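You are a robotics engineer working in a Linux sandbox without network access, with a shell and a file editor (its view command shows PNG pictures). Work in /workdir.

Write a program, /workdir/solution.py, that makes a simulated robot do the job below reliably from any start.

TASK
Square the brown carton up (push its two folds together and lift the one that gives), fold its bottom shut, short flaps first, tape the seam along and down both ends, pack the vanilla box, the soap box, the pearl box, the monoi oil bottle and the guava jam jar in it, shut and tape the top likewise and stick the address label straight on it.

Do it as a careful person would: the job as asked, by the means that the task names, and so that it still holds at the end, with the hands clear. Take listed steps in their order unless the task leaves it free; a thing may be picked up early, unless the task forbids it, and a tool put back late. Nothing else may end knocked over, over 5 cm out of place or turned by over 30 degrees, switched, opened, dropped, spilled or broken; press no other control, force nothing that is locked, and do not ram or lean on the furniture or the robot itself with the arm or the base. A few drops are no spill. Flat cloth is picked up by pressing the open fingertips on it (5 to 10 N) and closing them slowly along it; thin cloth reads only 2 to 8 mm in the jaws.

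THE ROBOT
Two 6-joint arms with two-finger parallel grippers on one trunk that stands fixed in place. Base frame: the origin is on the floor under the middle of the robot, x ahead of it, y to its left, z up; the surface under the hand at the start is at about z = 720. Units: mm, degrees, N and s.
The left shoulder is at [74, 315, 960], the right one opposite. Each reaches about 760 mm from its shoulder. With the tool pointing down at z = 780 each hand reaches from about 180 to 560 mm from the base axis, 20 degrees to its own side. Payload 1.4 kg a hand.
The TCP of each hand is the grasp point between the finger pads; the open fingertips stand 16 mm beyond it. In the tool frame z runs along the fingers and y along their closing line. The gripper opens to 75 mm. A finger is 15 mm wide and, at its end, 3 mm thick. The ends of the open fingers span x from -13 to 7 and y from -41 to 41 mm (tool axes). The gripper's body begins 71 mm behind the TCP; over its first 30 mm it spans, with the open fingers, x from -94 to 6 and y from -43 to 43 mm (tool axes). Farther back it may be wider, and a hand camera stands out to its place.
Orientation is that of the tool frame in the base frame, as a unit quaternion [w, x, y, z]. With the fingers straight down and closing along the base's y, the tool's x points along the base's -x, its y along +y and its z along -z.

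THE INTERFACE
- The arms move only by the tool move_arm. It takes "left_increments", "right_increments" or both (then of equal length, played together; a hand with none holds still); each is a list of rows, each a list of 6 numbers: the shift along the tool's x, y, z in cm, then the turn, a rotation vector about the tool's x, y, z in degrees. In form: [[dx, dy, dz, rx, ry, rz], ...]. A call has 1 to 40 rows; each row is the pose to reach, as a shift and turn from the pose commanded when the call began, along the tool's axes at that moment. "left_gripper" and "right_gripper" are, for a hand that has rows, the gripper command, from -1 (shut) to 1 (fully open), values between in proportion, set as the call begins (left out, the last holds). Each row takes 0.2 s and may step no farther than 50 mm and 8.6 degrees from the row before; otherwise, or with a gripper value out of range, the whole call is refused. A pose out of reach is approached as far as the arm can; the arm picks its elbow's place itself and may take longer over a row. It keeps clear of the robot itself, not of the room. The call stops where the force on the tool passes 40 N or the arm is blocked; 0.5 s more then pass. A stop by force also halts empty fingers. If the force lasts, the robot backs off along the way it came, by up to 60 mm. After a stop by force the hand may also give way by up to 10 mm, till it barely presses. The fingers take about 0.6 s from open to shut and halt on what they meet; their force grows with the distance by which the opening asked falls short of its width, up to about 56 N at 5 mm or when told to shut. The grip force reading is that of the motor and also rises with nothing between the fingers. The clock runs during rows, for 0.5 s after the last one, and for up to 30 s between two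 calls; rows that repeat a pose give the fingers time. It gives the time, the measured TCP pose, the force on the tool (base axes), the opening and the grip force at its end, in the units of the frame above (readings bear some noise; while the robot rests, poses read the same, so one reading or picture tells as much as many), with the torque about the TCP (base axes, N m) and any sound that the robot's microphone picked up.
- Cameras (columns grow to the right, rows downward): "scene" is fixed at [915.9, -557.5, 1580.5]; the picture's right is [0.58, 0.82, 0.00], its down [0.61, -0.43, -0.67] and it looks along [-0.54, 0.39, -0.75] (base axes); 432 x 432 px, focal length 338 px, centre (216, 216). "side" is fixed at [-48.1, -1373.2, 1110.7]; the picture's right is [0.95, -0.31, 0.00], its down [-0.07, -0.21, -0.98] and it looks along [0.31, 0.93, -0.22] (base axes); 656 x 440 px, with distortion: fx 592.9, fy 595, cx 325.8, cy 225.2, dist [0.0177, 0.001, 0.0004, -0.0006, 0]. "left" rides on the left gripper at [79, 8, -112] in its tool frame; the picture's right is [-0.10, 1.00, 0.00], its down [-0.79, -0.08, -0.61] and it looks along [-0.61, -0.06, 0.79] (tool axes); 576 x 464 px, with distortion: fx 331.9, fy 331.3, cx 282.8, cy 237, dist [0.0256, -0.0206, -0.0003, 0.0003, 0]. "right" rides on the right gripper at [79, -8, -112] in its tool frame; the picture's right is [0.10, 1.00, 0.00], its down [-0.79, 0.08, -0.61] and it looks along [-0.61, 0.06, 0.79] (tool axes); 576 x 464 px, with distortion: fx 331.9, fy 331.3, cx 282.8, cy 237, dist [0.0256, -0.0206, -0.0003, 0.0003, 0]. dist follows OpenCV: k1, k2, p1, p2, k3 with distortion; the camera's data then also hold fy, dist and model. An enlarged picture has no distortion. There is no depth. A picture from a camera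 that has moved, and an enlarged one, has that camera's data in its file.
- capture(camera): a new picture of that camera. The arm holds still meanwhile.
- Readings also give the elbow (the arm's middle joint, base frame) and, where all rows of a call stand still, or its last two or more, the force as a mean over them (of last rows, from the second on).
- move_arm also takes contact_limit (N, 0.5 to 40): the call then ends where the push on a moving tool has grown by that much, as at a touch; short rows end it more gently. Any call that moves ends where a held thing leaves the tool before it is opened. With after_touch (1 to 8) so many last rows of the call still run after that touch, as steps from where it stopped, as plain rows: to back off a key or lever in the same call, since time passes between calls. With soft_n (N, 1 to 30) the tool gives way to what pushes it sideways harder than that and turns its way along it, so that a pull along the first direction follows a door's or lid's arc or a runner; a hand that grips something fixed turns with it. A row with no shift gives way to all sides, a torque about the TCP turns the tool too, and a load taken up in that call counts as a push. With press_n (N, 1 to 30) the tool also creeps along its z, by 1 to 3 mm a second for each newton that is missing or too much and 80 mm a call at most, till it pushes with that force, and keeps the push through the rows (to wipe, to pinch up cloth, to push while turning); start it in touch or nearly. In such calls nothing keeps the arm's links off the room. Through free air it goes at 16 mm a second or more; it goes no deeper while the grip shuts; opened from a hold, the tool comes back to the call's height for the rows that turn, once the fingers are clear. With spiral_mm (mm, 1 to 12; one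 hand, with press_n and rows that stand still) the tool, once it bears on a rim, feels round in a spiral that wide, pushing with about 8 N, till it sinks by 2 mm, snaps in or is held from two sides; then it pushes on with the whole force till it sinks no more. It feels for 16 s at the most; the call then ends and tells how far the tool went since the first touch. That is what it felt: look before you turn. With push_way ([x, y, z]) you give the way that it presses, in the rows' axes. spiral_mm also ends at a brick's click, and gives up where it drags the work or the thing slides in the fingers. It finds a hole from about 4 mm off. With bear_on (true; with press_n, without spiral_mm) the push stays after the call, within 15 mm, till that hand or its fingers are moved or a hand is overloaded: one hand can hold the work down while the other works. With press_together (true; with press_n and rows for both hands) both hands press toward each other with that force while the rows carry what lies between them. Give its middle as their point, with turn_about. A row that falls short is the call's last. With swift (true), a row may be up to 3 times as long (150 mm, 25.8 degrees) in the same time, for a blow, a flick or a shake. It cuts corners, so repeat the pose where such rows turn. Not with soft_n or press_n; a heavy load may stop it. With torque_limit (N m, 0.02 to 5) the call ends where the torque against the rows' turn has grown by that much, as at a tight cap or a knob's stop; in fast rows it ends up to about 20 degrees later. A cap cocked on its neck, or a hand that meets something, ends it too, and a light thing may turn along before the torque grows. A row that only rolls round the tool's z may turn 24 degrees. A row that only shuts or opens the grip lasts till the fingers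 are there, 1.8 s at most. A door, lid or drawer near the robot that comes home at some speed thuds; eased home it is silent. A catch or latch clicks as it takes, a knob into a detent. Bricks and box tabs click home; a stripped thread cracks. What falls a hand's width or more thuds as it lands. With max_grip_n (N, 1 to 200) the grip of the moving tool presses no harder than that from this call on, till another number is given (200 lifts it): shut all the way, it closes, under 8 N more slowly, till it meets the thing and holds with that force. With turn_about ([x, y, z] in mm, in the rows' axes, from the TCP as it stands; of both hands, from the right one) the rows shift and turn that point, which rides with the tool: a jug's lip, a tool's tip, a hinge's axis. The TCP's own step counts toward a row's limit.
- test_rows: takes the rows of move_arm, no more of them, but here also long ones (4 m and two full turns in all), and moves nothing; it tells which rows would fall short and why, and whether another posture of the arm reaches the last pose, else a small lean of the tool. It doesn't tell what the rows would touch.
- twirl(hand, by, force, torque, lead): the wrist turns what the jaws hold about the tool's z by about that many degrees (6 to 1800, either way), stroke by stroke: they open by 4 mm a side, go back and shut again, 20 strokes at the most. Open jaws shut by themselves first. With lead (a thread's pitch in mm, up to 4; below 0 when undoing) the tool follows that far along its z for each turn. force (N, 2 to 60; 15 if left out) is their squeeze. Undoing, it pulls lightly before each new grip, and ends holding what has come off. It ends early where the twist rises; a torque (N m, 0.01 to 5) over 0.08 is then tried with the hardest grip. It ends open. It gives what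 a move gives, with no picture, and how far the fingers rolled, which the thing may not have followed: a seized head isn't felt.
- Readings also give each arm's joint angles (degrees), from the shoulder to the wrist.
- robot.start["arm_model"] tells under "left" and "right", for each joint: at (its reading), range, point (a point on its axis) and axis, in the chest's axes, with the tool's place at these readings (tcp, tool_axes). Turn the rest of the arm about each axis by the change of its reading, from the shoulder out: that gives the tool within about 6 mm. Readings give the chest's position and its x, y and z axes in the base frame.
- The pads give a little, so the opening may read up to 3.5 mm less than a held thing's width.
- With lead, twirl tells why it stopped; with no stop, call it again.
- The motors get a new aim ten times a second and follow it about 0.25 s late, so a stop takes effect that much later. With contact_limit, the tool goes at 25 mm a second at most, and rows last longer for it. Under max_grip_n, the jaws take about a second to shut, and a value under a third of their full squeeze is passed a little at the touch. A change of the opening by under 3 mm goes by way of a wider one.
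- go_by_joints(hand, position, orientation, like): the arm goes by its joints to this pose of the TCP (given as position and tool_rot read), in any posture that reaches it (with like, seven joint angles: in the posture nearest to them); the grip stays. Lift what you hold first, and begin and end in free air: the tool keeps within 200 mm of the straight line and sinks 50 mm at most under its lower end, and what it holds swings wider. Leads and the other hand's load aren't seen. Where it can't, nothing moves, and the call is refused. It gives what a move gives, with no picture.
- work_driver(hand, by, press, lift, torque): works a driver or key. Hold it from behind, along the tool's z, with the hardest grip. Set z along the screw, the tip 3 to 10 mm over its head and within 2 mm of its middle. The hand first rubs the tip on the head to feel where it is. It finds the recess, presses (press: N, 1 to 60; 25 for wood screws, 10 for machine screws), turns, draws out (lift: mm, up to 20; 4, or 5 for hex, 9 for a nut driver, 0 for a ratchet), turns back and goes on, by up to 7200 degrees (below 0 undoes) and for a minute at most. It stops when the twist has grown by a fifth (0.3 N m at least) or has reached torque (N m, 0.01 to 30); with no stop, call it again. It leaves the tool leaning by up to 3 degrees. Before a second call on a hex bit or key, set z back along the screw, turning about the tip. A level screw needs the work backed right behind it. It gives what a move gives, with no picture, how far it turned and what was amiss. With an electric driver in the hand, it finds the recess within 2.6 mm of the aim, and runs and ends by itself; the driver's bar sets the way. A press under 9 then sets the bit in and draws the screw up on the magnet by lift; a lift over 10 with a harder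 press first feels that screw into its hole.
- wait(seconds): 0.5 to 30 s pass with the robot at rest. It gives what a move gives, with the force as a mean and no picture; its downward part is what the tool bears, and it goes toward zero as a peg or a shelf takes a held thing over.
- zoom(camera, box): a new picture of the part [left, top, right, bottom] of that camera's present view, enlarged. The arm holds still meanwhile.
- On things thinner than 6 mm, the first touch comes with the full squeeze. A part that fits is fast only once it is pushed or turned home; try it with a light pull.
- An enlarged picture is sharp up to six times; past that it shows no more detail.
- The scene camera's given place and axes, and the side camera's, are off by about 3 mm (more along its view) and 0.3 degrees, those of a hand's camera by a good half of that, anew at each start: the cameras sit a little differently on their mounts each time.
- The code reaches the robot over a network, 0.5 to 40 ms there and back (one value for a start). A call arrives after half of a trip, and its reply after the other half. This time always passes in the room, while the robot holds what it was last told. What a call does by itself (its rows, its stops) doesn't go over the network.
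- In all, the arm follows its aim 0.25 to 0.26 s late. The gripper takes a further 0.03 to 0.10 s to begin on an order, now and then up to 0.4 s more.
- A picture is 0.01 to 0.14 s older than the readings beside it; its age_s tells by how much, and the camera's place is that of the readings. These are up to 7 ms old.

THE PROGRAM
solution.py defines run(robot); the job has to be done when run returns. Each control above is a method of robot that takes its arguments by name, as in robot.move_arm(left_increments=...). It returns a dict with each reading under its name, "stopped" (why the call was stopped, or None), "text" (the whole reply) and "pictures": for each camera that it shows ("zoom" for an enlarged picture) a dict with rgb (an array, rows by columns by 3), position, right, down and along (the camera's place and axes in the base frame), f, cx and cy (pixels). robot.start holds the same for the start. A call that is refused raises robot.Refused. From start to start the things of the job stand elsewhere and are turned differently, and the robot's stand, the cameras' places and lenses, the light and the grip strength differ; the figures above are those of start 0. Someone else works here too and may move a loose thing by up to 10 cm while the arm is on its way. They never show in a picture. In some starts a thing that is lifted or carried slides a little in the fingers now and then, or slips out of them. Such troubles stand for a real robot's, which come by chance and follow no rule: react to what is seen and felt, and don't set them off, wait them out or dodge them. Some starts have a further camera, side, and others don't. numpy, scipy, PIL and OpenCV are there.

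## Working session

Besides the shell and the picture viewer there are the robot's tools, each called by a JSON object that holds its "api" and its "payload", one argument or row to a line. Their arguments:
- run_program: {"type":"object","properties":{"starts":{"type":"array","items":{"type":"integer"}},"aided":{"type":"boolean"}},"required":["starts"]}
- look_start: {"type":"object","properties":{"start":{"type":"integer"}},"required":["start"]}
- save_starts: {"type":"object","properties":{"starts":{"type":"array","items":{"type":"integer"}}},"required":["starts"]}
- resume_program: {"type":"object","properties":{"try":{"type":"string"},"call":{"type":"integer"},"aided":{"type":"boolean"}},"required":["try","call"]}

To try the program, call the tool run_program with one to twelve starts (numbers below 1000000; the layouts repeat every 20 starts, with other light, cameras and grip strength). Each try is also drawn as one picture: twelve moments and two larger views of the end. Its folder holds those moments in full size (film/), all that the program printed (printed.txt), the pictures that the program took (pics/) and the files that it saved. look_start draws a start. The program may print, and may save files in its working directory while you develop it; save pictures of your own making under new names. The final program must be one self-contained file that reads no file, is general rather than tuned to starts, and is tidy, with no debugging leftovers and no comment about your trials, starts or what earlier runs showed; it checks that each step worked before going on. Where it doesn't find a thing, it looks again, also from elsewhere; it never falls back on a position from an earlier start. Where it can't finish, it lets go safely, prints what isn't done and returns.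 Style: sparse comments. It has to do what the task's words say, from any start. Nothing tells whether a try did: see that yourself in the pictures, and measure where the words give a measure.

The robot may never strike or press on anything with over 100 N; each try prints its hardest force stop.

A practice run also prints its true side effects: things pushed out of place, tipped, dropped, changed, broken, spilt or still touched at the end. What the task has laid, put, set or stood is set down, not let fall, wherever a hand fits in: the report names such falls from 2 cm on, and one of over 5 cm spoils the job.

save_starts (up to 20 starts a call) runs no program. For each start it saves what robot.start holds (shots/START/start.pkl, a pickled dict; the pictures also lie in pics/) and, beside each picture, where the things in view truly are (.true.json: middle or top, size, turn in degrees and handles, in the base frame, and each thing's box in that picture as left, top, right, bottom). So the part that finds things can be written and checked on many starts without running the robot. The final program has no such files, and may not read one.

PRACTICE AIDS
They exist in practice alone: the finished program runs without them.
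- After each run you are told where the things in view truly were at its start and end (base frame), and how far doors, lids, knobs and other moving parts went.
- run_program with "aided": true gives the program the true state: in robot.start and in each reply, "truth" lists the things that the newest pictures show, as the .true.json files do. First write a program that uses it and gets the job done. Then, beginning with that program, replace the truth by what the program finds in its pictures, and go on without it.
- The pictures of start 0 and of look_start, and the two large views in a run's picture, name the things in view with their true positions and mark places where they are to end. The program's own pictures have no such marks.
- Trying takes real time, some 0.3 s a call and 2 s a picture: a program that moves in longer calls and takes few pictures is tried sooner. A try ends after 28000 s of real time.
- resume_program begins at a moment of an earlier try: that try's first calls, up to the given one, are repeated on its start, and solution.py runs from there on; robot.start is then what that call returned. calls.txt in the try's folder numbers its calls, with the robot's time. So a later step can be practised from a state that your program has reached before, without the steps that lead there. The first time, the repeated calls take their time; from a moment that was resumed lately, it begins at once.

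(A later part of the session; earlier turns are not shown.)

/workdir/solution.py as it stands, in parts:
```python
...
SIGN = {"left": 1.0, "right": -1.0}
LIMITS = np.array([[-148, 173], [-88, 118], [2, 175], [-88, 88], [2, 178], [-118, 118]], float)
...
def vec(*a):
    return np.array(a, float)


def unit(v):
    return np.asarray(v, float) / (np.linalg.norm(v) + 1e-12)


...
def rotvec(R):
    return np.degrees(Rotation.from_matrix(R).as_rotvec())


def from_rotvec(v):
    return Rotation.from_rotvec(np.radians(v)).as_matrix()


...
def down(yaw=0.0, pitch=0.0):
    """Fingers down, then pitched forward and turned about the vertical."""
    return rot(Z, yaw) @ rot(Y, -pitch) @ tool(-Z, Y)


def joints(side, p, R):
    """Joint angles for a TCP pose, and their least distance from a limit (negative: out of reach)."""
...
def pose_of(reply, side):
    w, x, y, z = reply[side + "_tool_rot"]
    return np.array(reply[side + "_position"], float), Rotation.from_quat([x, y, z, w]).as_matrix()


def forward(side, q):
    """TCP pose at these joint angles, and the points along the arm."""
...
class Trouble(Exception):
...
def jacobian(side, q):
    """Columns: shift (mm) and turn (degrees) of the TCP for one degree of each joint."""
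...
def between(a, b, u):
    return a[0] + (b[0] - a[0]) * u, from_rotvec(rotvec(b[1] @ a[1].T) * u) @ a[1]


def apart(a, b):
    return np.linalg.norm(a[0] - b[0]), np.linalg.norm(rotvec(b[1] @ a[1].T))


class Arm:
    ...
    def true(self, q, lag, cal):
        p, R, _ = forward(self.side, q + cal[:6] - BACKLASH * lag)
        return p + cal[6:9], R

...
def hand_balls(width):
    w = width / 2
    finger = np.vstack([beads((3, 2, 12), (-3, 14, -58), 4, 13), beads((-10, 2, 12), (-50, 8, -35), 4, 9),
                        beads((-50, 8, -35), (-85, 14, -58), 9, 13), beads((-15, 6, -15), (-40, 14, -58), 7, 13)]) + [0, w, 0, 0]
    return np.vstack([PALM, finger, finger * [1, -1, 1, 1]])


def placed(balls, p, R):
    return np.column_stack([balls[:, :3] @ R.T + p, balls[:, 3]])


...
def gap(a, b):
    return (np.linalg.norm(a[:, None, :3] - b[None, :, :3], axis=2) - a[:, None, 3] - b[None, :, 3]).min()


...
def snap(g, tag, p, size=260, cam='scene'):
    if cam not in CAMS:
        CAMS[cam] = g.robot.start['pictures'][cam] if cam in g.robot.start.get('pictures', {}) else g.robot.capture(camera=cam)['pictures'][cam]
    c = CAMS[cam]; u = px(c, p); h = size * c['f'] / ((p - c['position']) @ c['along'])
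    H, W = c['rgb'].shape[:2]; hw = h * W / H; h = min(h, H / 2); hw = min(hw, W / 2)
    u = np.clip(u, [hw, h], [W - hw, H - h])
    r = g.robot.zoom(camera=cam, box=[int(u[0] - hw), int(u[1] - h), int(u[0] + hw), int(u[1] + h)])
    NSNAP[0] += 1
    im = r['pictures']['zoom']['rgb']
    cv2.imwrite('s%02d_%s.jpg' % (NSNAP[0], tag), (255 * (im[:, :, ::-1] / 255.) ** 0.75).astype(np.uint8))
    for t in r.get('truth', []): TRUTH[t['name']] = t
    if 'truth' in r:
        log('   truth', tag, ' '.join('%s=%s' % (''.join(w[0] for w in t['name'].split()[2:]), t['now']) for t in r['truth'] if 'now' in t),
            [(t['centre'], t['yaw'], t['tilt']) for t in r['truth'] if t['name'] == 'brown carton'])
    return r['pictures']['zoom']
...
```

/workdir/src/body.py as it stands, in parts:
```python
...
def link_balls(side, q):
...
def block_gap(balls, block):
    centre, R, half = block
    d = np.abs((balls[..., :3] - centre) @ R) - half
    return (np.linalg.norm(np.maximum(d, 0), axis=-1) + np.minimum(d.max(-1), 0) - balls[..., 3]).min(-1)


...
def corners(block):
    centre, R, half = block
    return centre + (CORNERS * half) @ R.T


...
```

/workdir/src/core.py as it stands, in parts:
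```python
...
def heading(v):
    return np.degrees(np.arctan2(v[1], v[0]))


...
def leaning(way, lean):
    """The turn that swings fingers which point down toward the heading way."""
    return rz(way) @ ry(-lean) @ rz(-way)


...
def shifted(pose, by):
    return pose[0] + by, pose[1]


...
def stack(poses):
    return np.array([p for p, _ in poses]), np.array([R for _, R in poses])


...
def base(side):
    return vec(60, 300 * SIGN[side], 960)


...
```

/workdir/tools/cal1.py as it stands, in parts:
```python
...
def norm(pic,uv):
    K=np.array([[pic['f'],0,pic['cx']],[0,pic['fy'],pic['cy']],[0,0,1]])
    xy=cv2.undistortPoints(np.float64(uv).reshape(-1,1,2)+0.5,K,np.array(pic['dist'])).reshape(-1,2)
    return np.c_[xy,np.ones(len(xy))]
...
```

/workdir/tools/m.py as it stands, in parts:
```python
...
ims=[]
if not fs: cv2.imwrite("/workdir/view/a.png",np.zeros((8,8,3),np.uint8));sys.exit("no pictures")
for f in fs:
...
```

```bash
cd /workdir; cat > src/motion.py <<'E'


# Moving

FRICTION = vec(0.18, 0.55, 0.58, 0.55, 0.55, 0.3)
STIFFNESS = vec(80, 80, 80, 10, 10, 10) * np.pi / 180
BACKLASH = 0.08
NOTHING = np.zeros((0, 4))


def true_pose(side, q, lag, cal):
    """cal: six joint offsets, the tool's shift, and the shift and turn of the camera on its mount."""
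    p, R, _ = forward(side, q + cal[:6] - BACKLASH * lag)
    return p + cal[6:9], R


class Arm:
    """One arm: its calibration, what it was last told and where it truly is."""

    def __init__(self, side, reply):
        self.side = side
        self.cal = np.zeros(15)
        self.lag = np.zeros(6)
        self.bias = np.zeros(6)
        self.load = self.push = None
        self.held = NOTHING
        self.read(reply)
        self.told = pose_of(reply, side)
        self.aim = self.pose

    def read(self, reply):
        self.q = joints(self.side, *pose_of(reply, self.side))[0]
        self.width = reply[self.side + "_gripper_width"]
        self.force = np.array(reply[self.side + "_wrist_force"])

    @property
    def pose(self):
        return true_pose(self.side, self.q, self.lag, self.cal)

    def motor(self, p, R):
        return joints(self.side, p - self.cal[6:9], R)[0] - self.cal[:6]

    def margin(self, p, R):
        q, least = joints(self.side, p - self.cal[6:9], R)
        q = q - self.cal[:6]
        return np.minimum(np.minimum(least + 2, 165 - q[..., 2]), np.minimum(q - LIMITS[:, 0], LIMITS[:, 1] - q).min(-1))

    def balls(self, pose=None, width=None):
        p, R = pose or self.pose
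        hand = np.vstack([self.held, hand_balls(self.width if width is None else width)])
        return np.concatenate([link_balls(self.side, joints(self.side, p, R)[0]), placed(hand, p, R)], -2)

    def give(self, q, R):
        """How far the soft joints must be led to bear the load and to push; each is (force, point of the tool)."""
        J, lead = jacobian(self.side, q), np.zeros(6)
        for force, point in filter(None, (self.load, self.push)):
            lead += (J[:3].T @ force * 180 / np.pi + J[3:].T @ np.cross(R @ point, force)) / 1000 / STIFFNESS
        return lead

    def order(self, p, R):
        q = self.motor(p, R)
        self.lag = np.clip(self.lag + (q - self.motor(*self.aim)) / 0.2, -1, 1)
        self.aim = (p, R)
        q = q + (FRICTION + BACKLASH) * self.lag + self.bias + self.give(q, R)
        return forward(self.side, np.clip(q, LIMITS[:, 0] + 0.3, LIMITS[:, 1] - 0.3))[:2]


class Mover:
    """Moves the arms to true poses and keeps them clear of what is known to stand about."""

    def __init__(self, robot):
        self.robot = robot
        self.arm = {side: Arm(side, robot.start) for side in SIGN}
        self.left, self.right = self.arm["left"], self.arm["right"]
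        self.blocks = {"robot": [(vec(10, 0, 870), np.eye(3), vec(140, 450, 22)), (vec(0, 0, 1200), np.eye(3), vec(40, 40, 400))]}
        self.heard = []
        self.dice = np.random.default_rng(0)

    def take(self, reply):
        for arm in self.arm.values():
            arm.read(reply)
        self.heard += re.findall(r"heard: *(.*)", reply["text"])
        return reply

    def wait(self, seconds):
        self.take(self.robot.wait(seconds=seconds))

    def send(self, orders, grip, options):
        """Plays commanded poses; False if the robot stopped short of their end."""
        poses = {side: [self.arm[side].told] + list(path) for side, path in orders.items()}
        fine = {side: [] for side in poses}
        for k in range(len(next(iter(orders.values())))):
            n = int(np.ceil(max(max(d / 48, a / 8.3, 1) for d, a in (apart(p[k], p[k + 1]) for p in poses.values()))))
            for side, p in poses.items():
                fine[side] += [between(p[k], p[k + 1], (i + 1) / n) for i in range(n)]
        for first in range(0, len(next(iter(fine.values()))), 40):
            args = dict(options)
            for side, path in fine.items():
                arm = self.arm[side]
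                p0, R0 = arm.told
                args[side + "_increments"] = [np.r_[R0.T @ (p - p0) / 10, rotvec(R0.T @ R)].tolist() for p, R in path[first:first + 40]]
                arm.told = path[first:first + 40][-1]
                if side in grip:
                    args[side + "_gripper"] = float(np.clip(grip[side] / 37.5 - 1, -1, 1))
            reply = self.take(self.robot.move_arm(**args))
            lost = [side for side in fine if reply["stopped"] or side + " hand out of reach" in reply["text"]]
            for side in lost:
                self.arm[side].told = pose_of(reply, side)
            if "held thing left" in (reply["stopped"] or ""):
                row = re.search(r"in row (\d+)", reply["text"])
                done = first + (int(row.group(1)) - 1 if row else 0)
                return self.send({side: path[min(done, len(path) - 1):] for side, path in fine.items()}, grip, options)
            if lost:
                for side in lost:
                    self.arm[side].aim, self.arm[side].bias = self.arm[side].pose, np.zeros(6)
                return False
        return True

    def move(self, left=None, right=None, speed=150, turn=35, grip=None, hold=0, **options):
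        """Takes the tools through their waypoints, in step with each other."""
        paths = {side: [self.arm[side].aim] + (path if isinstance(path, list) else [path])
                 for side, path in (("left", left), ("right", right)) if path is not None}
        longest = max(map(len, paths.values()))
        paths = {side: path + path[-1:] * (longest - len(path)) for side, path in paths.items()}
        times = np.cumsum([0] + [max(max(d / speed, a / turn, 1e-4) for d, a in (apart(p[k], p[k + 1]) for p in paths.values()))
                                 for k in range(longest - 1)])
        orders = {side: [] for side in paths}
        for t in np.linspace(0, times[-1], int(np.ceil(times[-1] / 0.2)) + 1)[1:]:
            k = min(np.searchsorted(times, t - 1e-9), longest - 1) - 1
            for side, path in paths.items():
                orders[side].append(self.arm[side].order(*between(path[k], path[k + 1], (t - times[k]) / (times[k + 1] - times[k]))))
        return self.send({side: rows + rows[-1:] * hold for side, rows in orders.items()}, grip or {}, options)

    def go(self, side, path, width=None, **options):
        return self.move(**{side: path}, grip=None if width is None else {side: width}, **options)

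    def grip(self, side, width, force=200):
        self.send({side: [self.arm[side].told] * 4}, {side: width}, {"max_grip_n": force})
        return self.arm[side].width

    def settle(self, *sides, tol=1.5):
        """Takes out what is left between the aim and the pose reached; for free air only."""
        for _ in range(2):
            todo = {}
            for side in sides:
                arm = self.arm[side]
                d, a = apart(arm.pose, arm.aim)
                if d > tol or a > tol / 2:
                    miss = arm.motor(*arm.aim) + BACKLASH * arm.lag - arm.q
                    arm.bias = np.clip(arm.bias + miss, -6, 6)
                    arm.lag = np.where(abs(miss) > 0.1, np.sign(miss), arm.lag)
                    todo[side] = arm.aim
            if todo:
                self.move(**todo)

    def relax(self, *sides):
        for side in sides or SIGN:
            self.arm[side].push = None

    def clearance(self, balls, skip=()):
        """The gap to the table and to the things about, for each pose; the upper arm is left out."""
        balls = balls[..., 6:, :]
        body = balls[..., :-2 * len(FINGER), :] if "table" in skip else balls
        least = (body[..., 2] - body[..., 3]).min(-1) - TABLE
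        flat = balls.reshape(-1, 4)
        low, high = flat[:, :3].min(0) - 110, flat[:, :3].max(0) + 110
        for name, blocks in self.blocks.items():
            for centre, R, half in () if name in skip else blocks:
                if (centre + abs(R) @ half > low).all() and (centre - abs(R) @ half < high).all():
                    least = np.minimum(least, block_gap(balls, (centre, R, half)))
        return least

    def room(self, paths, width=0, skip=("carton", "table"), alone=False):
        """How well the poses suit, in mm: the least of reach, clearance and the gap between the arms."""
        poses = {side: stack(path) for side, path in paths.items()}
        least = min(2.5 * self.arm[side].margin(*pose).min() for side, pose in poses.items())
        if least < -10:
            return least - 30
        balls = {side: self.arm[side].balls(pose, width[side] if isinstance(width, dict) else width) for side, pose in poses.items()}
        least = min(least, *(self.clearance(b, skip).min() for b in balls.values()))
        if not alone:
            pair = [balls[side] if side in balls else self.arm[side].balls() for side in SIGN]
            least = min(least, gap(*pair).min() - 30)
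        return least

    def choose(self, score, *ranges, enough=25, cost=None):
        """The best of all combinations: room counts up to enough, less their cost."""
        options = sorted(itertools.product(*ranges), key=lambda o: cost(*o) if cost else 0)
        best, chosen = -np.inf, None
        for option in options:
            price = cost(*option) if cost else 0
            if enough - price <= best:
                break
            value = min(score(*option), enough) - price
            if value > best:
                best, chosen = value, option
        return chosen

    def way(self, side, goal, width, skip):
        """Poses of a free way to the goal, straight in the joints between up to two turning points."""
        arm, other = self.arm[side], self.arm[OTHER[side]].balls()
        a, b = joints(side, *arm.aim)[0], joints(side, *goal)[0]

        def sample(vias, n=7):
            nodes = np.vstack([a, vias, b])
            return np.vstack([np.linspace(nodes[k], nodes[k + 1], n + 1)[1:] for k in range(3)])

        def cost(vias):
            q = np.vstack([a, sample(vias)])
            p, R, _ = forward(side, q)
            balls = arm.balls((p, R), width)
            free = np.minimum(self.clearance(balls, skip), gap(balls[:, ::2], other[::2]) - 35)
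            steps = np.linalg.norm(np.diff(p, axis=0), axis=1) + 1.5 * np.linalg.norm(np.diff(q, axis=0), axis=1)
            run = np.r_[0, np.cumsum(steps)]
            need = np.minimum(32, np.minimum(free[0] + 0.15 * run, free[-1] + 0.15 * (run[-1] - run)))
            short = np.maximum(need - free, 0).max() + np.maximum(3 - arm.margin(p, R)[1:-1], 0).max()
            return 40 * short + run[-1] + 3 * max(steps.max() - 90, 0), short

        def raised(pose, up):
            lean = leaning(heading(pose[0] - base(side)), up / 8)
            return joints(side, pose[0] + up * Z, lean @ pose[1])[0]

        best = np.array([a + (b - a) / 3, b + (a - b) / 3])
        value, short = cost(best)
        if short > 1:
            tries = [np.array([raised(arm.aim, u), raised(goal, v)]) for u in (10, 70, 140, 220) for v in (10, 70, 140, 220)]
            for k in range(240):
                if k >= len(tries) and short < 1 and k > 40:
                    break
                vias = tries[k] if k < len(tries) else best + self.dice.normal(size=(2, 6)) * self.dice.choice([4, 10, 22])
                vias = np.clip(vias, LIMITS[:, 0] + 6, LIMITS[:, 1] - 12)
                found = cost(vias)
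                if found[0] < value:
                    best, (value, short) = vias, found
        return list(zip(*forward(side, sample(best))[:2]))[:-1] + [goal]

    def travel(self, side, goal, width=None, skip=(), speed=230, turn=45):
        arm = self.arm[side]
        arm.push, arm.bias = None, np.zeros(6)
        for _ in range(3):
            path = self.way(side, goal, max(arm.width, width or 0), skip)
            if self.go(side, path, width, speed=speed, turn=turn):
                return
            self.go(side, shifted(arm.aim, vec(-15, 25 * SIGN[side], 25)))
        raise Trouble("the %s arm found no free way" % side)

    def home(self, *sides):
        for side in sorted(sides or SIGN, key=lambda s: -self.arm[s].aim[0][1] * SIGN[s]):
            goal = vec(235, 480 * SIGN[side], 1010), down(-25 * SIGN[side], 10)
            if apart(self.arm[side].aim, goal)[0] > 20:
                self.travel(side, goal)
E
cat > src/see.py <<'E'


# Seeing

def band(x, low, high, soft):
    return np.clip(np.minimum(x - low, high - x) / soft + 0.5, 0, 1)


COLOURS = {  # hue, saturation, value
    "table": ((95, 195), (0.11, 0.7), (0.1, 0.85)),
    "card": ((19, 49), (0.25, 0.8), (0.1, 0.93)),
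    "tape": ((12, 36), (0.58, 2), (0.15, 2)),
    "blue": ((203, 238), (0.42, 2), (0.16, 2)),
    "pink": ((290, 372), (0.1, 0.65), (0.3, 2)),
    "yellow": ((38, 68), (0.35, 2), (0.3, 2)),
    "gold": ((26, 66), (0.3, 2), (0.15, 2)),
    "red": ((345, 378), (0.55, 2), (0.14, 2)),
    "white": ((-99, 999), (-1, 0.24), (0.6, 2)),
    "dark": ((-99, 999), (-1, 2), (-1, 0.2)),
}


class View:
    """A picture without distortion, with its camera's place and a mask of what the robot hides."""

    def __init__(self, picture, name):
        self.name = name
        self.rgb = np.ascontiguousarray(picture["rgb"][..., :3])
        self.f = vec(picture["f"], picture.get("fy", picture["f"]))
        self.c = vec(picture["cx"], picture["cy"]) - 0.5
        if picture.get("dist") is not None:
            K = np.array([[self.f[0], 0, self.c[0]], [0, self.f[1], self.c[1]], [0, 0, 1]])
            self.rgb = cv2.undistort(self.rgb, K, np.array(picture["dist"], float))
        self.p = np.array(picture["position"], float)
        self.R = Rotation.from_matrix(np.column_stack([picture[k] for k in ("right", "down", "along")])).as_matrix()
        self.size = vec(*self.rgb.shape[1::-1])
        self.clear = np.zeros(self.rgb.shape[:2], np.uint8)
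        self.clear[4:-4, 4:-4] = 1

    def project(self, points, pose=None):
        p, R = pose or (self.p, self.R)
        d = (points - p) @ R
        return d[..., :2] / np.maximum(d[..., 2:], 1) * self.f + self.c

    def ray(self, uv):
        return unit(np.concatenate([(uv - self.c) / self.f, np.ones_like(uv[..., :1])], -1) @ self.R.T)

    def on_level(self, uv, z):
        ray = self.ray(np.asarray(uv, float))
        return self.p + ray * (z - self.p[2]) / np.minimum(ray[..., 2:], -0.02)

    def scale(self, point):
        """Pixels to the millimetre."""
        return self.f[0] / max((point - self.p) @ self.R[:, 2], 1)

    def outline(self, points):
        return cv2.convexHull(np.int32(np.clip(self.project(points), -3000, 3000)))

    def hide(self, points, rim=0):
        if ((points - self.p) @ self.R[:, 2]).max() > 5:
            cv2.fillConvexPoly(self.clear, self.outline(points), 0)
            if rim:
                cv2.polylines(self.clear, [self.outline(points)], True, 0, 2 * rim)

    def hide_balls(self, balls):
        depth = (balls[:, :3] - self.p) @ self.R[:, 2]
        for uv, r, d in zip(self.project(balls[:, :3]), balls[:, 3] + 9, depth):
            if d > r and abs(uv).max() < 3000:
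                cv2.circle(self.clear, (int(uv[0]), int(uv[1])), int(1.1 * self.f[0] * r / d), 0, -1)

    def colour(self, name):
        return colour(cv2.GaussianBlur(self.rgb, (0, 0), 0.8), name)

    def at(self, image, points):
        uv = np.rint(self.project(points)).astype(int)
        return image[np.clip(uv[..., 1], 0, len(image) - 1), np.clip(uv[..., 0], 0, image.shape[1] - 1)]


def colour(rgb, name):
    h, s, v = np.moveaxis(cv2.cvtColor(np.float32(rgb) / 255, cv2.COLOR_RGB2HSV), -1, 0)
    hue, saturation, value = COLOURS[name]
    h = np.where(h + 360 < hue[1] + 10, h + 360, h) if hue[0] > 180 else h
    return band(h, *hue, 8) * band(s, *saturation, 0.08) * band(v, *value, 0.06)


def climb(score, centre, span, step, rounds=4):
    """The best place on a grid, then on finer grids about it. score takes rows of parameters."""
    centre, step = np.array(centre, float), np.array(step, float)
    counts = np.ceil(np.divide(span, step))
    for _ in range(rounds):
        grid = centre + np.array(list(itertools.product(*(np.arange(-n, n + 1) for n in counts)))) * step
        values = np.concatenate([score(grid[k:k + 2000]) for k in range(0, len(grid), 2000)])
        centre = grid[values > values.max() - 0.002].mean(0) if counts.max() <= 2 else grid[values.argmax()]
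        counts, step = np.minimum(counts, 2), step / 2
    return centre, values.max()


def stood(points, places):
    """Points of a thing, for rows of x, y and turn."""
    return np.einsum("nij,mj->nmi", rz(places[:, 2]), points) + (places * [1, 1, 0])[:, None]


def cast(blocks, origin, rays):
    """Distance along each ray to the first block, and the normal there."""
    centre, R, half = (np.array(part) for part in zip(*blocks))
    o = np.einsum("bi,bij->bj", origin - centre, R)
    d = np.einsum("ni,bij->nbj", rays, R) + 1e-9
    near, far = (-np.sign(d) * half - o) / d, (np.sign(d) * half - o) / d
    t = np.where((near.max(-1) < far.min(-1)) & (near.max(-1) > 0), near.max(-1), 1e5)
    rows, first = np.arange(len(rays)), t.argmin(1)
    face = near[rows, first].argmax(-1)
    return t[rows, first], R[first, :, face] * -np.sign(d[rows, first, face])[:, None]


class Edges:
    """Points on the edges of some blocks that a view shows, and where the picture has them."""

    def __init__(self, view, blocks, only=None, spacing=11):
        self.view = view
        index, local, along, outward = [], [], [], []
        for n, (centre, R, half) in enumerate(blocks):
            eye = (view.p - centre) @ R
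            for k, si, sj in itertools.product(range(3), (-1, 1), (-1, 1)) if only is None or n in only else ():
                i, j = (k + 1) % 3, (k + 2) % 3
                if half[k] > 10 and (si * eye[i] > half[i]) != (sj * eye[j] > half[j]):
                    points = np.zeros((int(2 * half[k] / spacing), 3))
                    points[:, i], points[:, j], points[:, k] = si * half[i], sj * half[j], np.linspace(6 - half[k], half[k] - 6, len(points))
                    local.append(points)
                    index += [n] * len(points)
                    along += [R[:, k]] * len(points)
                    outward += [si * R[:, i] + sj * R[:, j]] * len(points)
        self.index, self.local, along = np.array(index), np.vstack(local), np.array(along)
        points = self.points(blocks)
        distance = np.linalg.norm(points - view.p, axis=1)
        out = unit(np.cross(along, points - view.p))
        out *= np.sign((out * outward).sum(1))[:, None]
        rays = [unit(points + k * out - view.p) for k in (-5, 0.4, 5)]
        (t0, n0), (t1, _), (t2, n2) = (cast(blocks, view.p, r) for r in rays)
        outer = (t2 > 1e4) & (t1 > 1e4)
        crease = (t0 < 1e4) & (t2 < 1e4) & (((n0 * n2).sum(1) < 0.8) | (abs(((rays[2] * t2[:, None] - rays[0] * t0[:, None]) * n0).sum(1)) > 7))
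        uv = view.project(points)
        tangent = view.project(points + along) - uv
        normal = unit(np.column_stack([-tangent[:, 1], tangent[:, 0]]))
        normal *= np.sign(((view.project(points + out) - uv) * normal).sum(1))[:, None]
        keep = (t1 > distance - 4) & (outer | crease) & (view.at(view.clear, points) > 0) & ((points - view.p) @ view.R[:, 2] > 40)
        self.index, self.local, self.uv, self.normal, self.outer = (a[keep] for a in (self.index, self.local, uv, normal, outer))
        self.step = np.linalg.norm(tangent[keep], axis=1)

    def points(self, blocks):
        centre, R = stack([block[:2] for block in blocks])
        return centre[self.index] + np.einsum("nij,nj->ni", R[self.index], self.local)

    def match(self, reach):
        """Looks along each normal for the step from cardboard to something else, or between two faces."""
        self.weight = self.found = self.offset = np.zeros(len(self.uv))
        if not len(self.uv):
            return self
        s = np.arange(-int(reach) - 5, int(reach) + 6, dtype=float)
        line = self.uv[:, None] + s[:, None] * self.normal[:, None]
        beside = (self.normal[:, ::-1] * [1, -1] * self.step[:, None])[:, None]
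        rgb = np.mean([cv2.remap(self.view.rgb, np.float32(line + k * beside), None, cv2.INTER_LINEAR) for k in (-4, -2, 0, 2, 4)], 0)
        clear = cv2.remap(self.view.clear, np.float32(line), None, cv2.INTER_NEAREST)
        slope = np.linalg.norm(gaussian_filter1d(rgb, 0.9, axis=1, order=1), axis=2)[:, 4:-4]
        contrast = slope / (gaussian_filter1d(rgb.max(2), 2, axis=1)[:, 4:-4] + 25)
        card = colour(rgb, "card")
        inside, outside = (card[:, :-8] + card[:, 2:-6]) / 2, (card[:, 8:] + card[:, 6:-2]) / 2
        kind = np.where(self.outer[:, None], inside * (1 - 0.85 * outside), 0.5 * np.maximum(inside, outside) * (reach < 8))
        peak = (slope >= np.roll(slope, 1, 1)) & (slope > np.roll(slope, -1, 1))
        strength = (contrast ** 2 / (contrast ** 2 + 0.04 ** 2) * kind * peak * clear[:, :-8] * clear[:, 8:])[:, 1:-1]
        rows, k = np.arange(len(strength)), (strength * np.exp(-(s[5:-5] / reach) ** 2)).argmax(1)
        a, b, c = (slope[rows, k + i] for i in range(3))
        self.offset = s[k + 5] + np.clip(0.5 * (a - c) / (a - 2 * b + c - 1e-9), -0.5, 0.5)
        self.weight = strength[rows, k]
        self.found = (self.uv * self.normal).sum(1) + self.offset
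        return self

    def miss(self, blocks, pose=None):
        return (self.view.project(self.points(blocks), pose) * self.normal).sum(1) - self.found

    def hits(self, within):
        return (self.weight > 0.15) & (abs(self.offset) < within)


def solve(miss, weight, x, origin, spread, soft, rounds=3):
    """Robust least squares with a prior; gives the parameters and their information matrix."""
    x = np.array(x, float)
    for _ in range(rounds):
        r = miss(x)
        J = np.column_stack([(miss(x + 0.02 * e) - r) / 0.02 for e in np.eye(len(x))])
        w = weight / (soft ** 2 + r ** 2)
        H = J.T @ (w[:, None] * J)
        x -= np.linalg.solve(H + np.diag(spread ** -2.0), J.T @ (w * r) + (x - origin) / spread ** 2)
    return x, H


def nudged(pose, by):
    return pose[0] + by[:3], from_rotvec(by[3:]) @ pose[1]


def difference(a, b):
    return np.r_[a[0] - b[0], rotvec(a[1] @ b[1].T)]
E
cat > src/carton.py <<'E'


# The carton

LENGTH, WIDTH, HEIGHT, FLAP, CARD = 240.0, 170.0, 111.0, 85.5, 3.5
HALF_A, HALF_B, LID = 121.7, 87.0, 57.5
LYING = np.array([[0, 0, 1], [1, 0, 0], [0, 1, 0]], float)


class Carton:
    """Its place (x, y, turn), the way it stands, the angle of its walls and those of its flaps.

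    Lying, the place is that of the wall on the table. Standing, the turn is that of the seam. The walls are
    numbered right, far, left, near; flaps[0] are at the upper (or far) end, flaps[1] at the other.
    """

    def __init__(self, place, stance="lying", walls=2.0):
        self.place, self.stance, self.walls = np.array(place, float), stance, walls
        self.flaps = np.zeros((2, 4))

    @property
    def yaw(self):
        return self.place[2]

    @property
    def centre(self):
        return vec(*self.place[:2], TABLE + {"lying": WIDTH / 2 + CARD, "legs": HEIGHT / 2 + FLAP, "upright": LID}[self.stance])

    def at(self, a=0.0, b=0.0, c=0.0):
        return self.centre + rz(self.yaw) @ vec(a, b, c)

    def moved(self, place=None, **changes):
        twin = Carton(self.place if place is None else place, self.stance, self.walls)
        twin.flaps = self.flaps.copy()
        twin.__dict__.update(changes)
        return twin

    def blocks(self):
        """The four walls, then the flaps of each end."""
        slant = rz(180 - self.walls) @ X * WIDTH
        ring = vec(-LENGTH / 2, -WIDTH / 2, 0) + np.array([0 * X, LENGTH * X, LENGTH * X + slant, slant])
        walls, flaps = [], ([], [])
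        for k in range(4):
            edge = ring[(k + 1) % 4] - ring[k]
            R = rz(heading(edge))
            middle, half, high = ring[k] + edge / 2 - R[:, 1] * CARD / 2, np.linalg.norm(edge) / 2, HEIGHT / 2 - CARD * (k % 2)
            walls.append((middle, R, vec(half, CARD / 2, high)))
            for end, up in enumerate((1, -1)):
                Rf = R @ rx(-up * self.flaps[end, k])
                flaps[end].append((middle + up * (high * Z + Rf[:, 2] * FLAP / 2), Rf, vec(half - CARD, CARD / 2, FLAP / 2)))
        R = rz(self.yaw) @ (LYING if self.stance == "lying" else np.eye(3))
        return [(self.centre + R @ c, R @ Rb, half) for c, Rb, half in walls + flaps[0] + flaps[1]]

    def bulk(self):
        """One block round all of it."""
        points = np.vstack([corners(block) for block in self.blocks()]) @ rz(self.yaw)
        return rz(self.yaw) @ (points.min(0) + points.max(0)) / 2, rz(self.yaw), np.ptp(points, axis=0) / 2


def rough_carton(views, carton, span):
    """The place at which the carton's panels best cover what has its colour."""
    blocks = carton.moved((0, 0, 0)).blocks()
    grid = np.array(list(itertools.product((-1, -0.35, 0.35, 1), (0,), (-1, 1))))
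    points = np.vstack([c + (grid * (half - 5)) @ R.T for c, R, half in blocks])
    maps = [cv2.GaussianBlur((1.4 * v.colour("card") - 0.4 - 0.6 * v.colour("table")) * v.clear, (0, 0), 1.5) for v in views]

    def score(places):
        moved = stood(points, places)
        away = ((places - carton.place) / np.multiply(span, 2)) ** 2
        return sum(v.at(m, moved).mean(1) for v, m in zip(views, maps)) - 0.1 * away.sum(1)

    return carton.moved(climb(score, carton.place, span, (14, 14, 6), 3)[0])


def fit_carton(views, carton, walls=False, reaches=(16, 9, 5, 3)):
    """Fits its place, and the angle of its walls if asked, to the edges; also gives the share of edges found, and their count."""
    x = origin = np.r_[carton.place, carton.walls][:3 + walls]
    only = range(8) if carton.stance == "legs" else None

    def shape(x):
        return carton.moved(x[:3], walls=x[3] if walls else carton.walls)

    for reach in reaches:
        blocks = shape(x).blocks()
        edges = [Edges(v, blocks, only).match(max(2.5, reach * v.scale(carton.centre))) for v in views]
        unit_mm = [1 / max(v.scale(carton.centre), 0.6) for v in views]

        def miss(x):
            blocks = shape(x).blocks()
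            return np.concatenate([e.miss(blocks) * mm for e, mm in zip(edges, unit_mm)])

        x, _ = solve(miss, np.concatenate([e.weight for e in edges]), x, origin, vec(20, 20, 8, 8)[:len(x)], max(reach / 3, 1.2))
    blocks = shape(x).blocks()
    edges = [Edges(v, blocks, only).match(5) for v in views]
    hits = np.concatenate([e.hits(max(2, 3.5 * e.view.scale(carton.centre)))[e.outer] for e in edges])
    return shape(x), hits.sum() / max(len(hits), 1), hits.sum()
E
cat > src/eyes.py <<'E'


# Cameras and calibration

HAND_SHAPES = (np.array([(7, 0, 16), (-13, 0, 16), (7, 3, 16), (-13, 3, 16), (7, 10, -20), (7, 0, -62), (7, 28, -62), (-60, 0, -35),
                         (-60, 14, -35), (-100, 0, -55), (-100, 28, -62)], float), corners((vec(-44, 0, -80), np.eye(3), vec(54, 46, 20))))
CAL_SPREAD = vec(0.5, 0.5, 0.5, 2.2, 0.9, 1.4, 12, 12, 12, 1.7, 1.7, 1.7, 0.2, 0.2, 0.2)


def camera_pose(side, q, lag, mount, cal):
    p, R = true_pose(side, q, lag, cal)
    return p + R @ (mount[0] + cal[9:12]), R @ from_rotvec(cal[12:]) @ mount[1]


class Looker(Mover):
    def __init__(self, robot):
        super().__init__(robot)
        self.fixed = {name: View(robot.start["pictures"][name], name) for name in ("scene", "side") if name in robot.start["pictures"]}
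        self.fix = {name: np.zeros(6) for name in self.fixed}
        self.mount = {}
        for side in SIGN:
            view, (p, R) = View(robot.start["pictures"][side], side), pose_of(robot.start, side)
            self.mount[side] = R.T @ (view.p - p), R.T @ view.R

    def masked(self, view):
        for side, arm in self.arm.items():
            if side == view.name:
                p, R = arm.pose
                for shape in (HAND_SHAPES[0] + arm.width / 2 * Y, (HAND_SHAPES[0] + arm.width / 2 * Y) * [1, -1, 1], HAND_SHAPES[1]):
                    view.hide(p + shape @ R.T, 9)
                view.hide_balls(placed(arm.held, p, R))
            else:
                view.hide_balls(arm.balls())
        return view

    def zoom(self, point, radius, name="scene"):
        """An enlarged picture of a fixed camera, about that point."""
        whole = self.fixed[name]
        half = np.clip(radius * whole.scale(point), whole.size[1] / 12, whole.size[1] / 2) * whole.size / whole.size[1]
        middle = np.clip(whole.project(point), half, whole.size - half)
        box = [int(round(v)) for v in (*(middle - half), *(middle + half))]
        view = View(self.take(self.robot.zoom(camera=name, box=box))["pictures"]["zoom"], name)
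        view.p, view.R = nudged((view.p, view.R), self.fix[name])
        return self.masked(view)

    def shoot(self, side):
        arm = self.arm[side]
        reply = self.take(self.robot.capture(camera=side))
        view, (p, R) = View(reply["pictures"][side], side), pose_of(reply, side)
        view.state = arm.q, arm.lag, (R.T @ (view.p - p), R.T @ view.R)
        view.p, view.R = camera_pose(side, *view.state, arm.cal)
        return self.masked(view)

    def facing(self, side, point, R, distance):
        """The pose with these axes from which the hand's camera has the point just above the fingers."""
        offset, axes = self.mount[side]
        return point - R @ (offset + distance * unit(axes @ vec(0, -0.3, 1))), R

    def lookout(self, side, point, distance, turn=0, pitch=5):
        way = heading(point - base(side)) + turn

        def pose(extra, lean, far):
            return self.facing(side, point, down(way + extra, pitch + lean), distance + far)

        def score(*option):
            return self.room({side: [pose(*option)]}, 75, ())

        return pose(*self.choose(score, (0, -20, 20, -40, 40, -65, 65), (0, -12, 12, 25, -25), (0, -40, 50, 100, 160), enough=45,
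                                 cost=lambda extra, lean, far: 0.1 * abs(extra) + 0.2 * abs(lean) + 0.05 * abs(far)))

    def look(self, side, point, distance=300, turn=0, pitch=5):
        self.travel(side, self.lookout(side, point, distance, turn, pitch), 75)
        self.wait(0.5)
        return self.shoot(side)


def locate_camera(view, carton):
    """Puts the camera where the carton's edges say; gives the information on its pose, or None."""
    blocks, pose, x = carton.blocks(), (view.p, view.R), np.zeros(6)
    hand = view.name in SIGN
    for reach in (60, 40, 24, 14, 8, 4, 3, 3) if hand else (12, 6, 4, 3, 3):
        edges = Edges(view, blocks, spacing=8).match(reach)
        if len(edges.uv) < 40:
            return None
        x, H = solve(lambda x: edges.miss(blocks, nudged(pose, x)), edges.weight, x, np.zeros(6),
                     vec(9, 9, 9, 3, 3, 3) / (1 if hand else 3), max(reach / 3, 1.0))
        view.p, view.R = nudged(pose, x)
    return H if edges.hits(1.5)[edges.outer].mean() > 0.5 else None


def calibrate(sightings, carton):
    """Fits both arms, the scene camera and the carton's place to where each picture of it was truly taken from."""
    noise = np.diag(vec(0.9, 0.9, 0.9, 0.17, 0.17, 0.17) ** 2)
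    whiten = [np.linalg.cholesky(np.linalg.inv(np.linalg.inv(H + 1e-6 * np.eye(6)) + noise * (view.name in SIGN))).T
              for view, _, H in sightings]
    spread = np.r_[CAL_SPREAD, CAL_SPREAD, 3.5, 3.5, 3.5, 0.3, 0.3, 0.3, 30, 30, 5]
    rest = {side: joints(side, vec(350, 270 * s, 800), down())[0] for side, s in SIGN.items()}

    def miss(x):
        cal, turn, out = {"left": x[:15], "right": x[15:30]}, rz(x[38]), []
        for (view, given, _), W in zip(sightings, whiten):
            model = camera_pose(view.name, *view.state, cal[view.name]) if view.name in SIGN else nudged(given, x[30:36])
            seen = carton.centre + vec(*x[36:38], 0) + turn @ (view.p - carton.centre), turn @ view.R
            out.append(W @ difference(model, seen))
        return np.concatenate(out + [(true_pose(side, q, 0, cal[side])[0] - forward(side, q)[0]) / 2.5 for side, q in rest.items()])

    x = np.zeros(39)
    for soft in (30, 8, 3):
        x, _ = solve(miss, np.full(len(miss(x)), soft ** 2), x, np.zeros(39), spread, soft, 2)
    return {"left": x[:15], "right": x[15:30]}, x[30:36], carton.moved(carton.place + x[36:])
E
cat > src/dev.py <<'E'


import time, pickle, sys, zlib
np.set_printoptions(precision=1, suppress=True, linewidth=220)
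LOG = open('log.txt', 'w')
def log(*a): print(*a, file=LOG, flush=True)
STD = ('position','tool_rot','wrist_force','moment','gripper_width','finger_force','joint angles','elbow','chest','clock','allow a turn','mean force','stops so far')
TRUTH = {}
NOW = {'clock': 0, 'n': 0, 'truth': []}
class Counted:
    def __init__(self, robot): self.r = robot; self.see(robot.start)
    def see(self, r):
        NOW['clock'] = r.get('clock', NOW['clock'])
        if 'truth' in r: NOW['truth'] = r['truth']
        for t in r.get('truth', []): TRUTH[t['name']] = dict(t, n=NOW['n'])
    def __getattr__(self, k):
        a = getattr(self.r, k)
        if k in ('start', 'Refused'): return a
        def f(*x, **kw):
            NOW['n'] += 1
            r = a(*x, **kw); self.see(r)
            e = [l for l in r['text'].split('\n') if l and not any(k in l.split(':')[0] for k in STD)]
            if e and k not in ('zoom', 'capture'): log('  !', r['clock'], [x[:200] for x in e])
            return r
        return f
def keep(name, obj):
    open(name + '.pkz', 'wb').write(zlib.compress(pickle.dumps(obj), 1))
def plain(v): return dict(v.__dict__)
E
cat > src/exp.py <<'E'
def run(robot):
    g=Looker(Counted(robot));t0=time.process_time()
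    v=g.masked(View(robot.start['pictures']['scene'],'scene'))
    c=rough_carton([v],Carton((440,70,0)),(180,220,36));log('rough',c.place)
    g.blocks['carton']=[c.bulk()]
    g.blocks['about']=[(vec(500,0,760),np.eye(3),vec(400,700,42)),(c.at(260,-85,0),np.eye(3),vec(70,220,220))]
    g.home()
    z=g.zoom(c.at(0,-85,-80),300);c,q,n=fit_carton([z],rough_carton([z],c,(30,30,12)));log('fit',c.place,q,n)
    views=[z,g.zoom(c.at(0,300,-80),300),g.zoom(c.at(20,-500,-80),260)]
    for s in SIGN:
        for d,turn,pitch in[(340,0,5),(300,40,-12),(300,-40,10),(440,-25,-15),(420,25,20)]:
            views.append(g.look(s,c.at(0,-85,-80),d,turn,pitch));log(s,g.arm[s].pose[0],NOW['clock'])
        if s=='left': views+=[g.look(s,c.at(0,300,-80),400,0,-10),g.look(s,c.at(120,280,-60),330,25,0)]
        else: views+=[g.look(s,c.at(50,-390,-60),330,0,-10),g.look(s,c.at(20,-590,-80),330,0,-10)]
        g.home(s)
    keep('survey',([plain(v) for v in views],TRUTH,c.place));log('cpu',time.process_time()-t0)
E
cat > b.sh <<'E'
#!/bin/bash
cd /workdir; cat src/{core,body,motion,see,carton,eyes}.py $(ls src/{things,job}.py 2>/dev/null) src/dev.py ${@:-src/exp.py} > solution.py; python3 -m py_compile solution.py
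E
cat > tools/common.py <<'E'
import pickle,json,glob,sys,os,zlib,time
for _f in 'core body motion see carton eyes things job'.split():
    if os.path.exists(f'/workdir/src/{_f}.py'): exec(compile(open(f'/workdir/src/{_f}.py').read(),_f+'.py','exec'))
np.set_printoptions(precision=1,suppress=True,linewidth=200)
def start(s): return pickle.load(open(f'/workdir/shots/{s}/start.pkl','rb'))
def truth(s):
    T={}
    for c in ['scene','left','right','side']:
        f=f'/workdir/shots/{s}/pics/000_{c}.true.json'
        if os.path.exists(f):
            for t in json.load(open(f))['things']: T.setdefault(t['name'],t)
    return T
def flat(T):
    if 'brown carton' in T: t=T['brown carton'];return vec(*t['centre'][:2],t['yaw']+90)
    t=T['brown carton back wall'];a=t['axis'];yaw=np.degrees(np.arctan2(-a[1],-a[0]))
    return vec(*(vec(*t['centre'])+rz(yaw)@vec(0,170,-10))[:2],yaw)
def load(f): return pickle.loads(zlib.decompress(open(f,'rb').read()))
def asview(d):
    v=View.__new__(View);v.__dict__.update(d);return v
def montage(ims,cols,w,f='/workdir/view/a.png'):
    ims=[cv2.resize(i,(w,int(i.shape[0]*w/i.shape[1])),interpolation=cv2.INTER_AREA if w<i.shape[1] else cv2.INTER_CUBIC) for i in ims];rows=[]
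    for i in range(0,len(ims),cols):
        r=ims[i:i+cols];h=max(a.shape[0] for a in r)
        rows.append(np.hstack([np.pad(a,((0,h-a.shape[0]),(0,0),(0,0))) for a in r]+[np.zeros((h,w,3),np.uint8)]*(cols-len(r))))
    cv2.imwrite(f,np.vstack(rows))
def draw(v,blocks=None,text='',only=None):
    im=v.rgb[:,:,::-1].copy();im[v.clear==0]=im[v.clear==0]*.6+[70,0,70]
    if blocks is not None:
        e=Edges(v,blocks,only).match(5)
        for u,o,h in zip(e.uv,e.outer,e.hits(2.5)): cv2.circle(im,(int(u[0]*8),int(u[1]*8)),12,((0,255,0) if h else (0,0,255)) if o else ((255,255,0) if h else (255,0,255)),-1,cv2.LINE_AA,3)
    cv2.putText(im,text,(4,22),0,.7,(0,255,255),2);return im
E
./b.sh; cat > tools/t8.py <<'E'
exec(open('tools/common.py').read())
class Fake:
    def __init__(s,n): s.start=start(n)
ims=[]
for n in range(20):
    g=Looker(Fake(n));t=time.time();v=g.masked(View(g.robot.start['pictures']['scene'],'scene'))
    c=rough_carton([v],Carton((440,70,0)),(180,220,36));c2,q,k=fit_carton([v],c)
    print(n,c.place-flat(truth(n)),c2.place-flat(truth(n)),'%.2f'%q,k,'%.1fs'%(time.time()-t));ims.append(draw(v,c2.blocks(),str(n)))
montage([ims[i] for i in(0,3,7,10,13,19)],3,432)
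E
python3 tools/t8.py
```

```text
0 [-2.3 -5.8  0. ] [-3.8 -4.4 -0.1] 0.95 120 0.8s
1 [ 1. -6.  0.] [ 0.1 -3.5 -0. ] 0.91 113 0.8s
2 [-1.5  4.  -0.5] [-2.4  1.6 -0.1] 0.96 145 0.8s
3 [-2. -6.  0.] [-1.5 -4.6 -0.3] 0.98 100 0.8s
4 [3.2 4.5 0. ] [2.8 4.9 0.2] 0.97 121 0.8s
5 [ 1.  6. -1.] [-1.6  7.7 -0.2] 1.00 124 0.8s
6 [ 5.  -4.5 -0.5] [ 1.6 -5.7 -0.2] 0.97 121 0.8s
7 [ 2.9 -4.7  0.3] [ 3. -6.  0.] 1.00 119 0.8s
8 [-4.  0.  1.] [-2.6 -3.5  0.7] 0.96 117 0.8s
9 [-1.5  0.5 -0.5] [-4.3 -0.1 -0.2] 0.99 147 0.8s
10 [1.5 9.6 0.4] [ 3.1 13.  -0.3] 1.00 121 0.8s
11 [-7.   2.5 -0.5] [-8.4  2.9  0.1] 0.94 117 0.8s
12 [-9.   2.2  0.5] [-11.    0.8   0.1] 0.95 138 0.8s
13 [ 0.  -6.8  1. ] [-0.3 -0.1  0.3] 0.96 80 0.8s
14 [0. 5. 0.] [-1.   5.7  0.1] 0.94 137 0.8s
15 [-1.5  3.5 -0.5] [-6.1  6.4  0.4] 0.98 119 0.8s
16 [0. 1. 0.] [-3.5  1.6  0.2] 0.98 120 0.8s
17 [ 9.5 -4.5  0. ] [ 7.9 -6.1  0.1] 0.96 122 0.8s
18 [  5.5 -11.    0. ] [ 6.5 -9.3  0.3] 0.94 117 0.8s
19 [ 4.  -1.5  0.5] [ 5.9  0.4 -0. ] 1.00 112 0.8s
```

View /workdir/view/a.png

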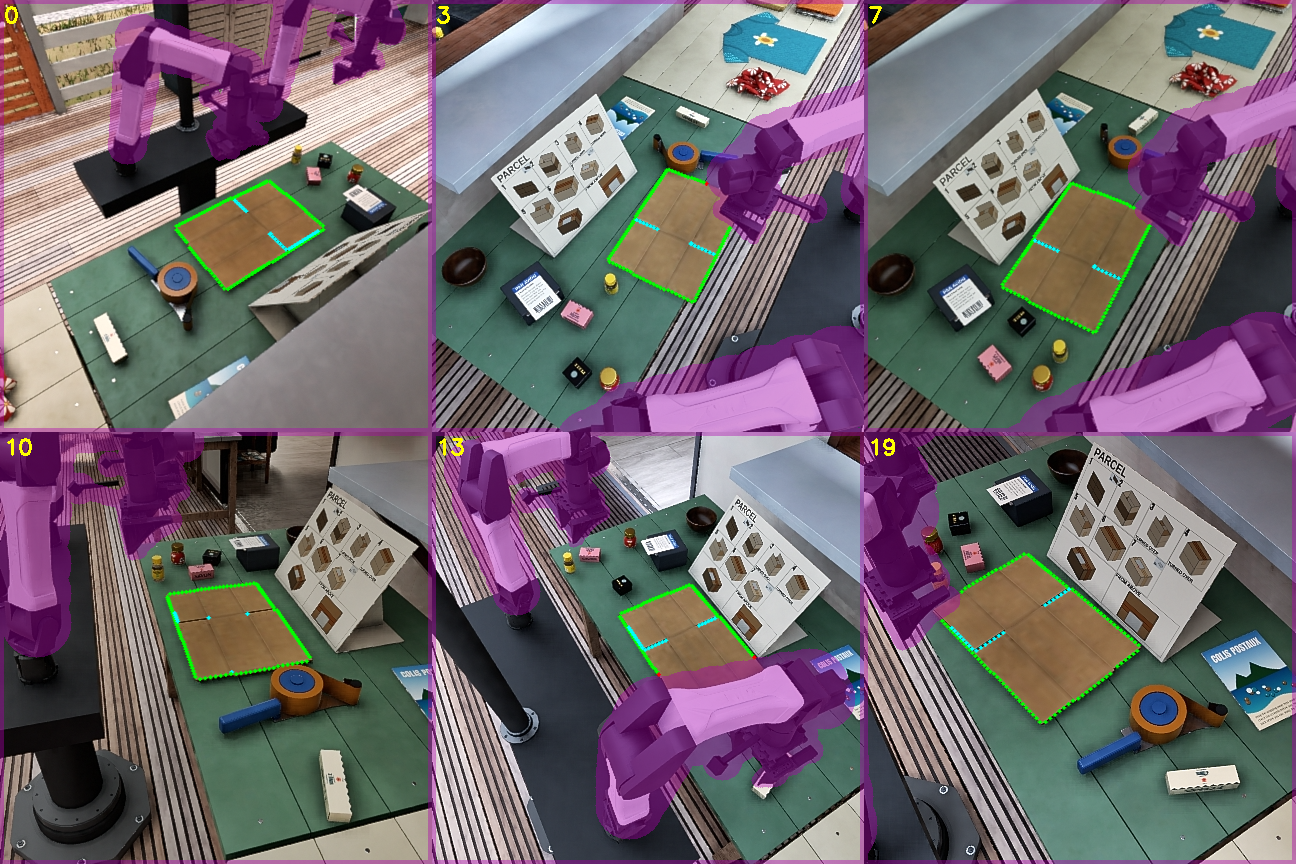

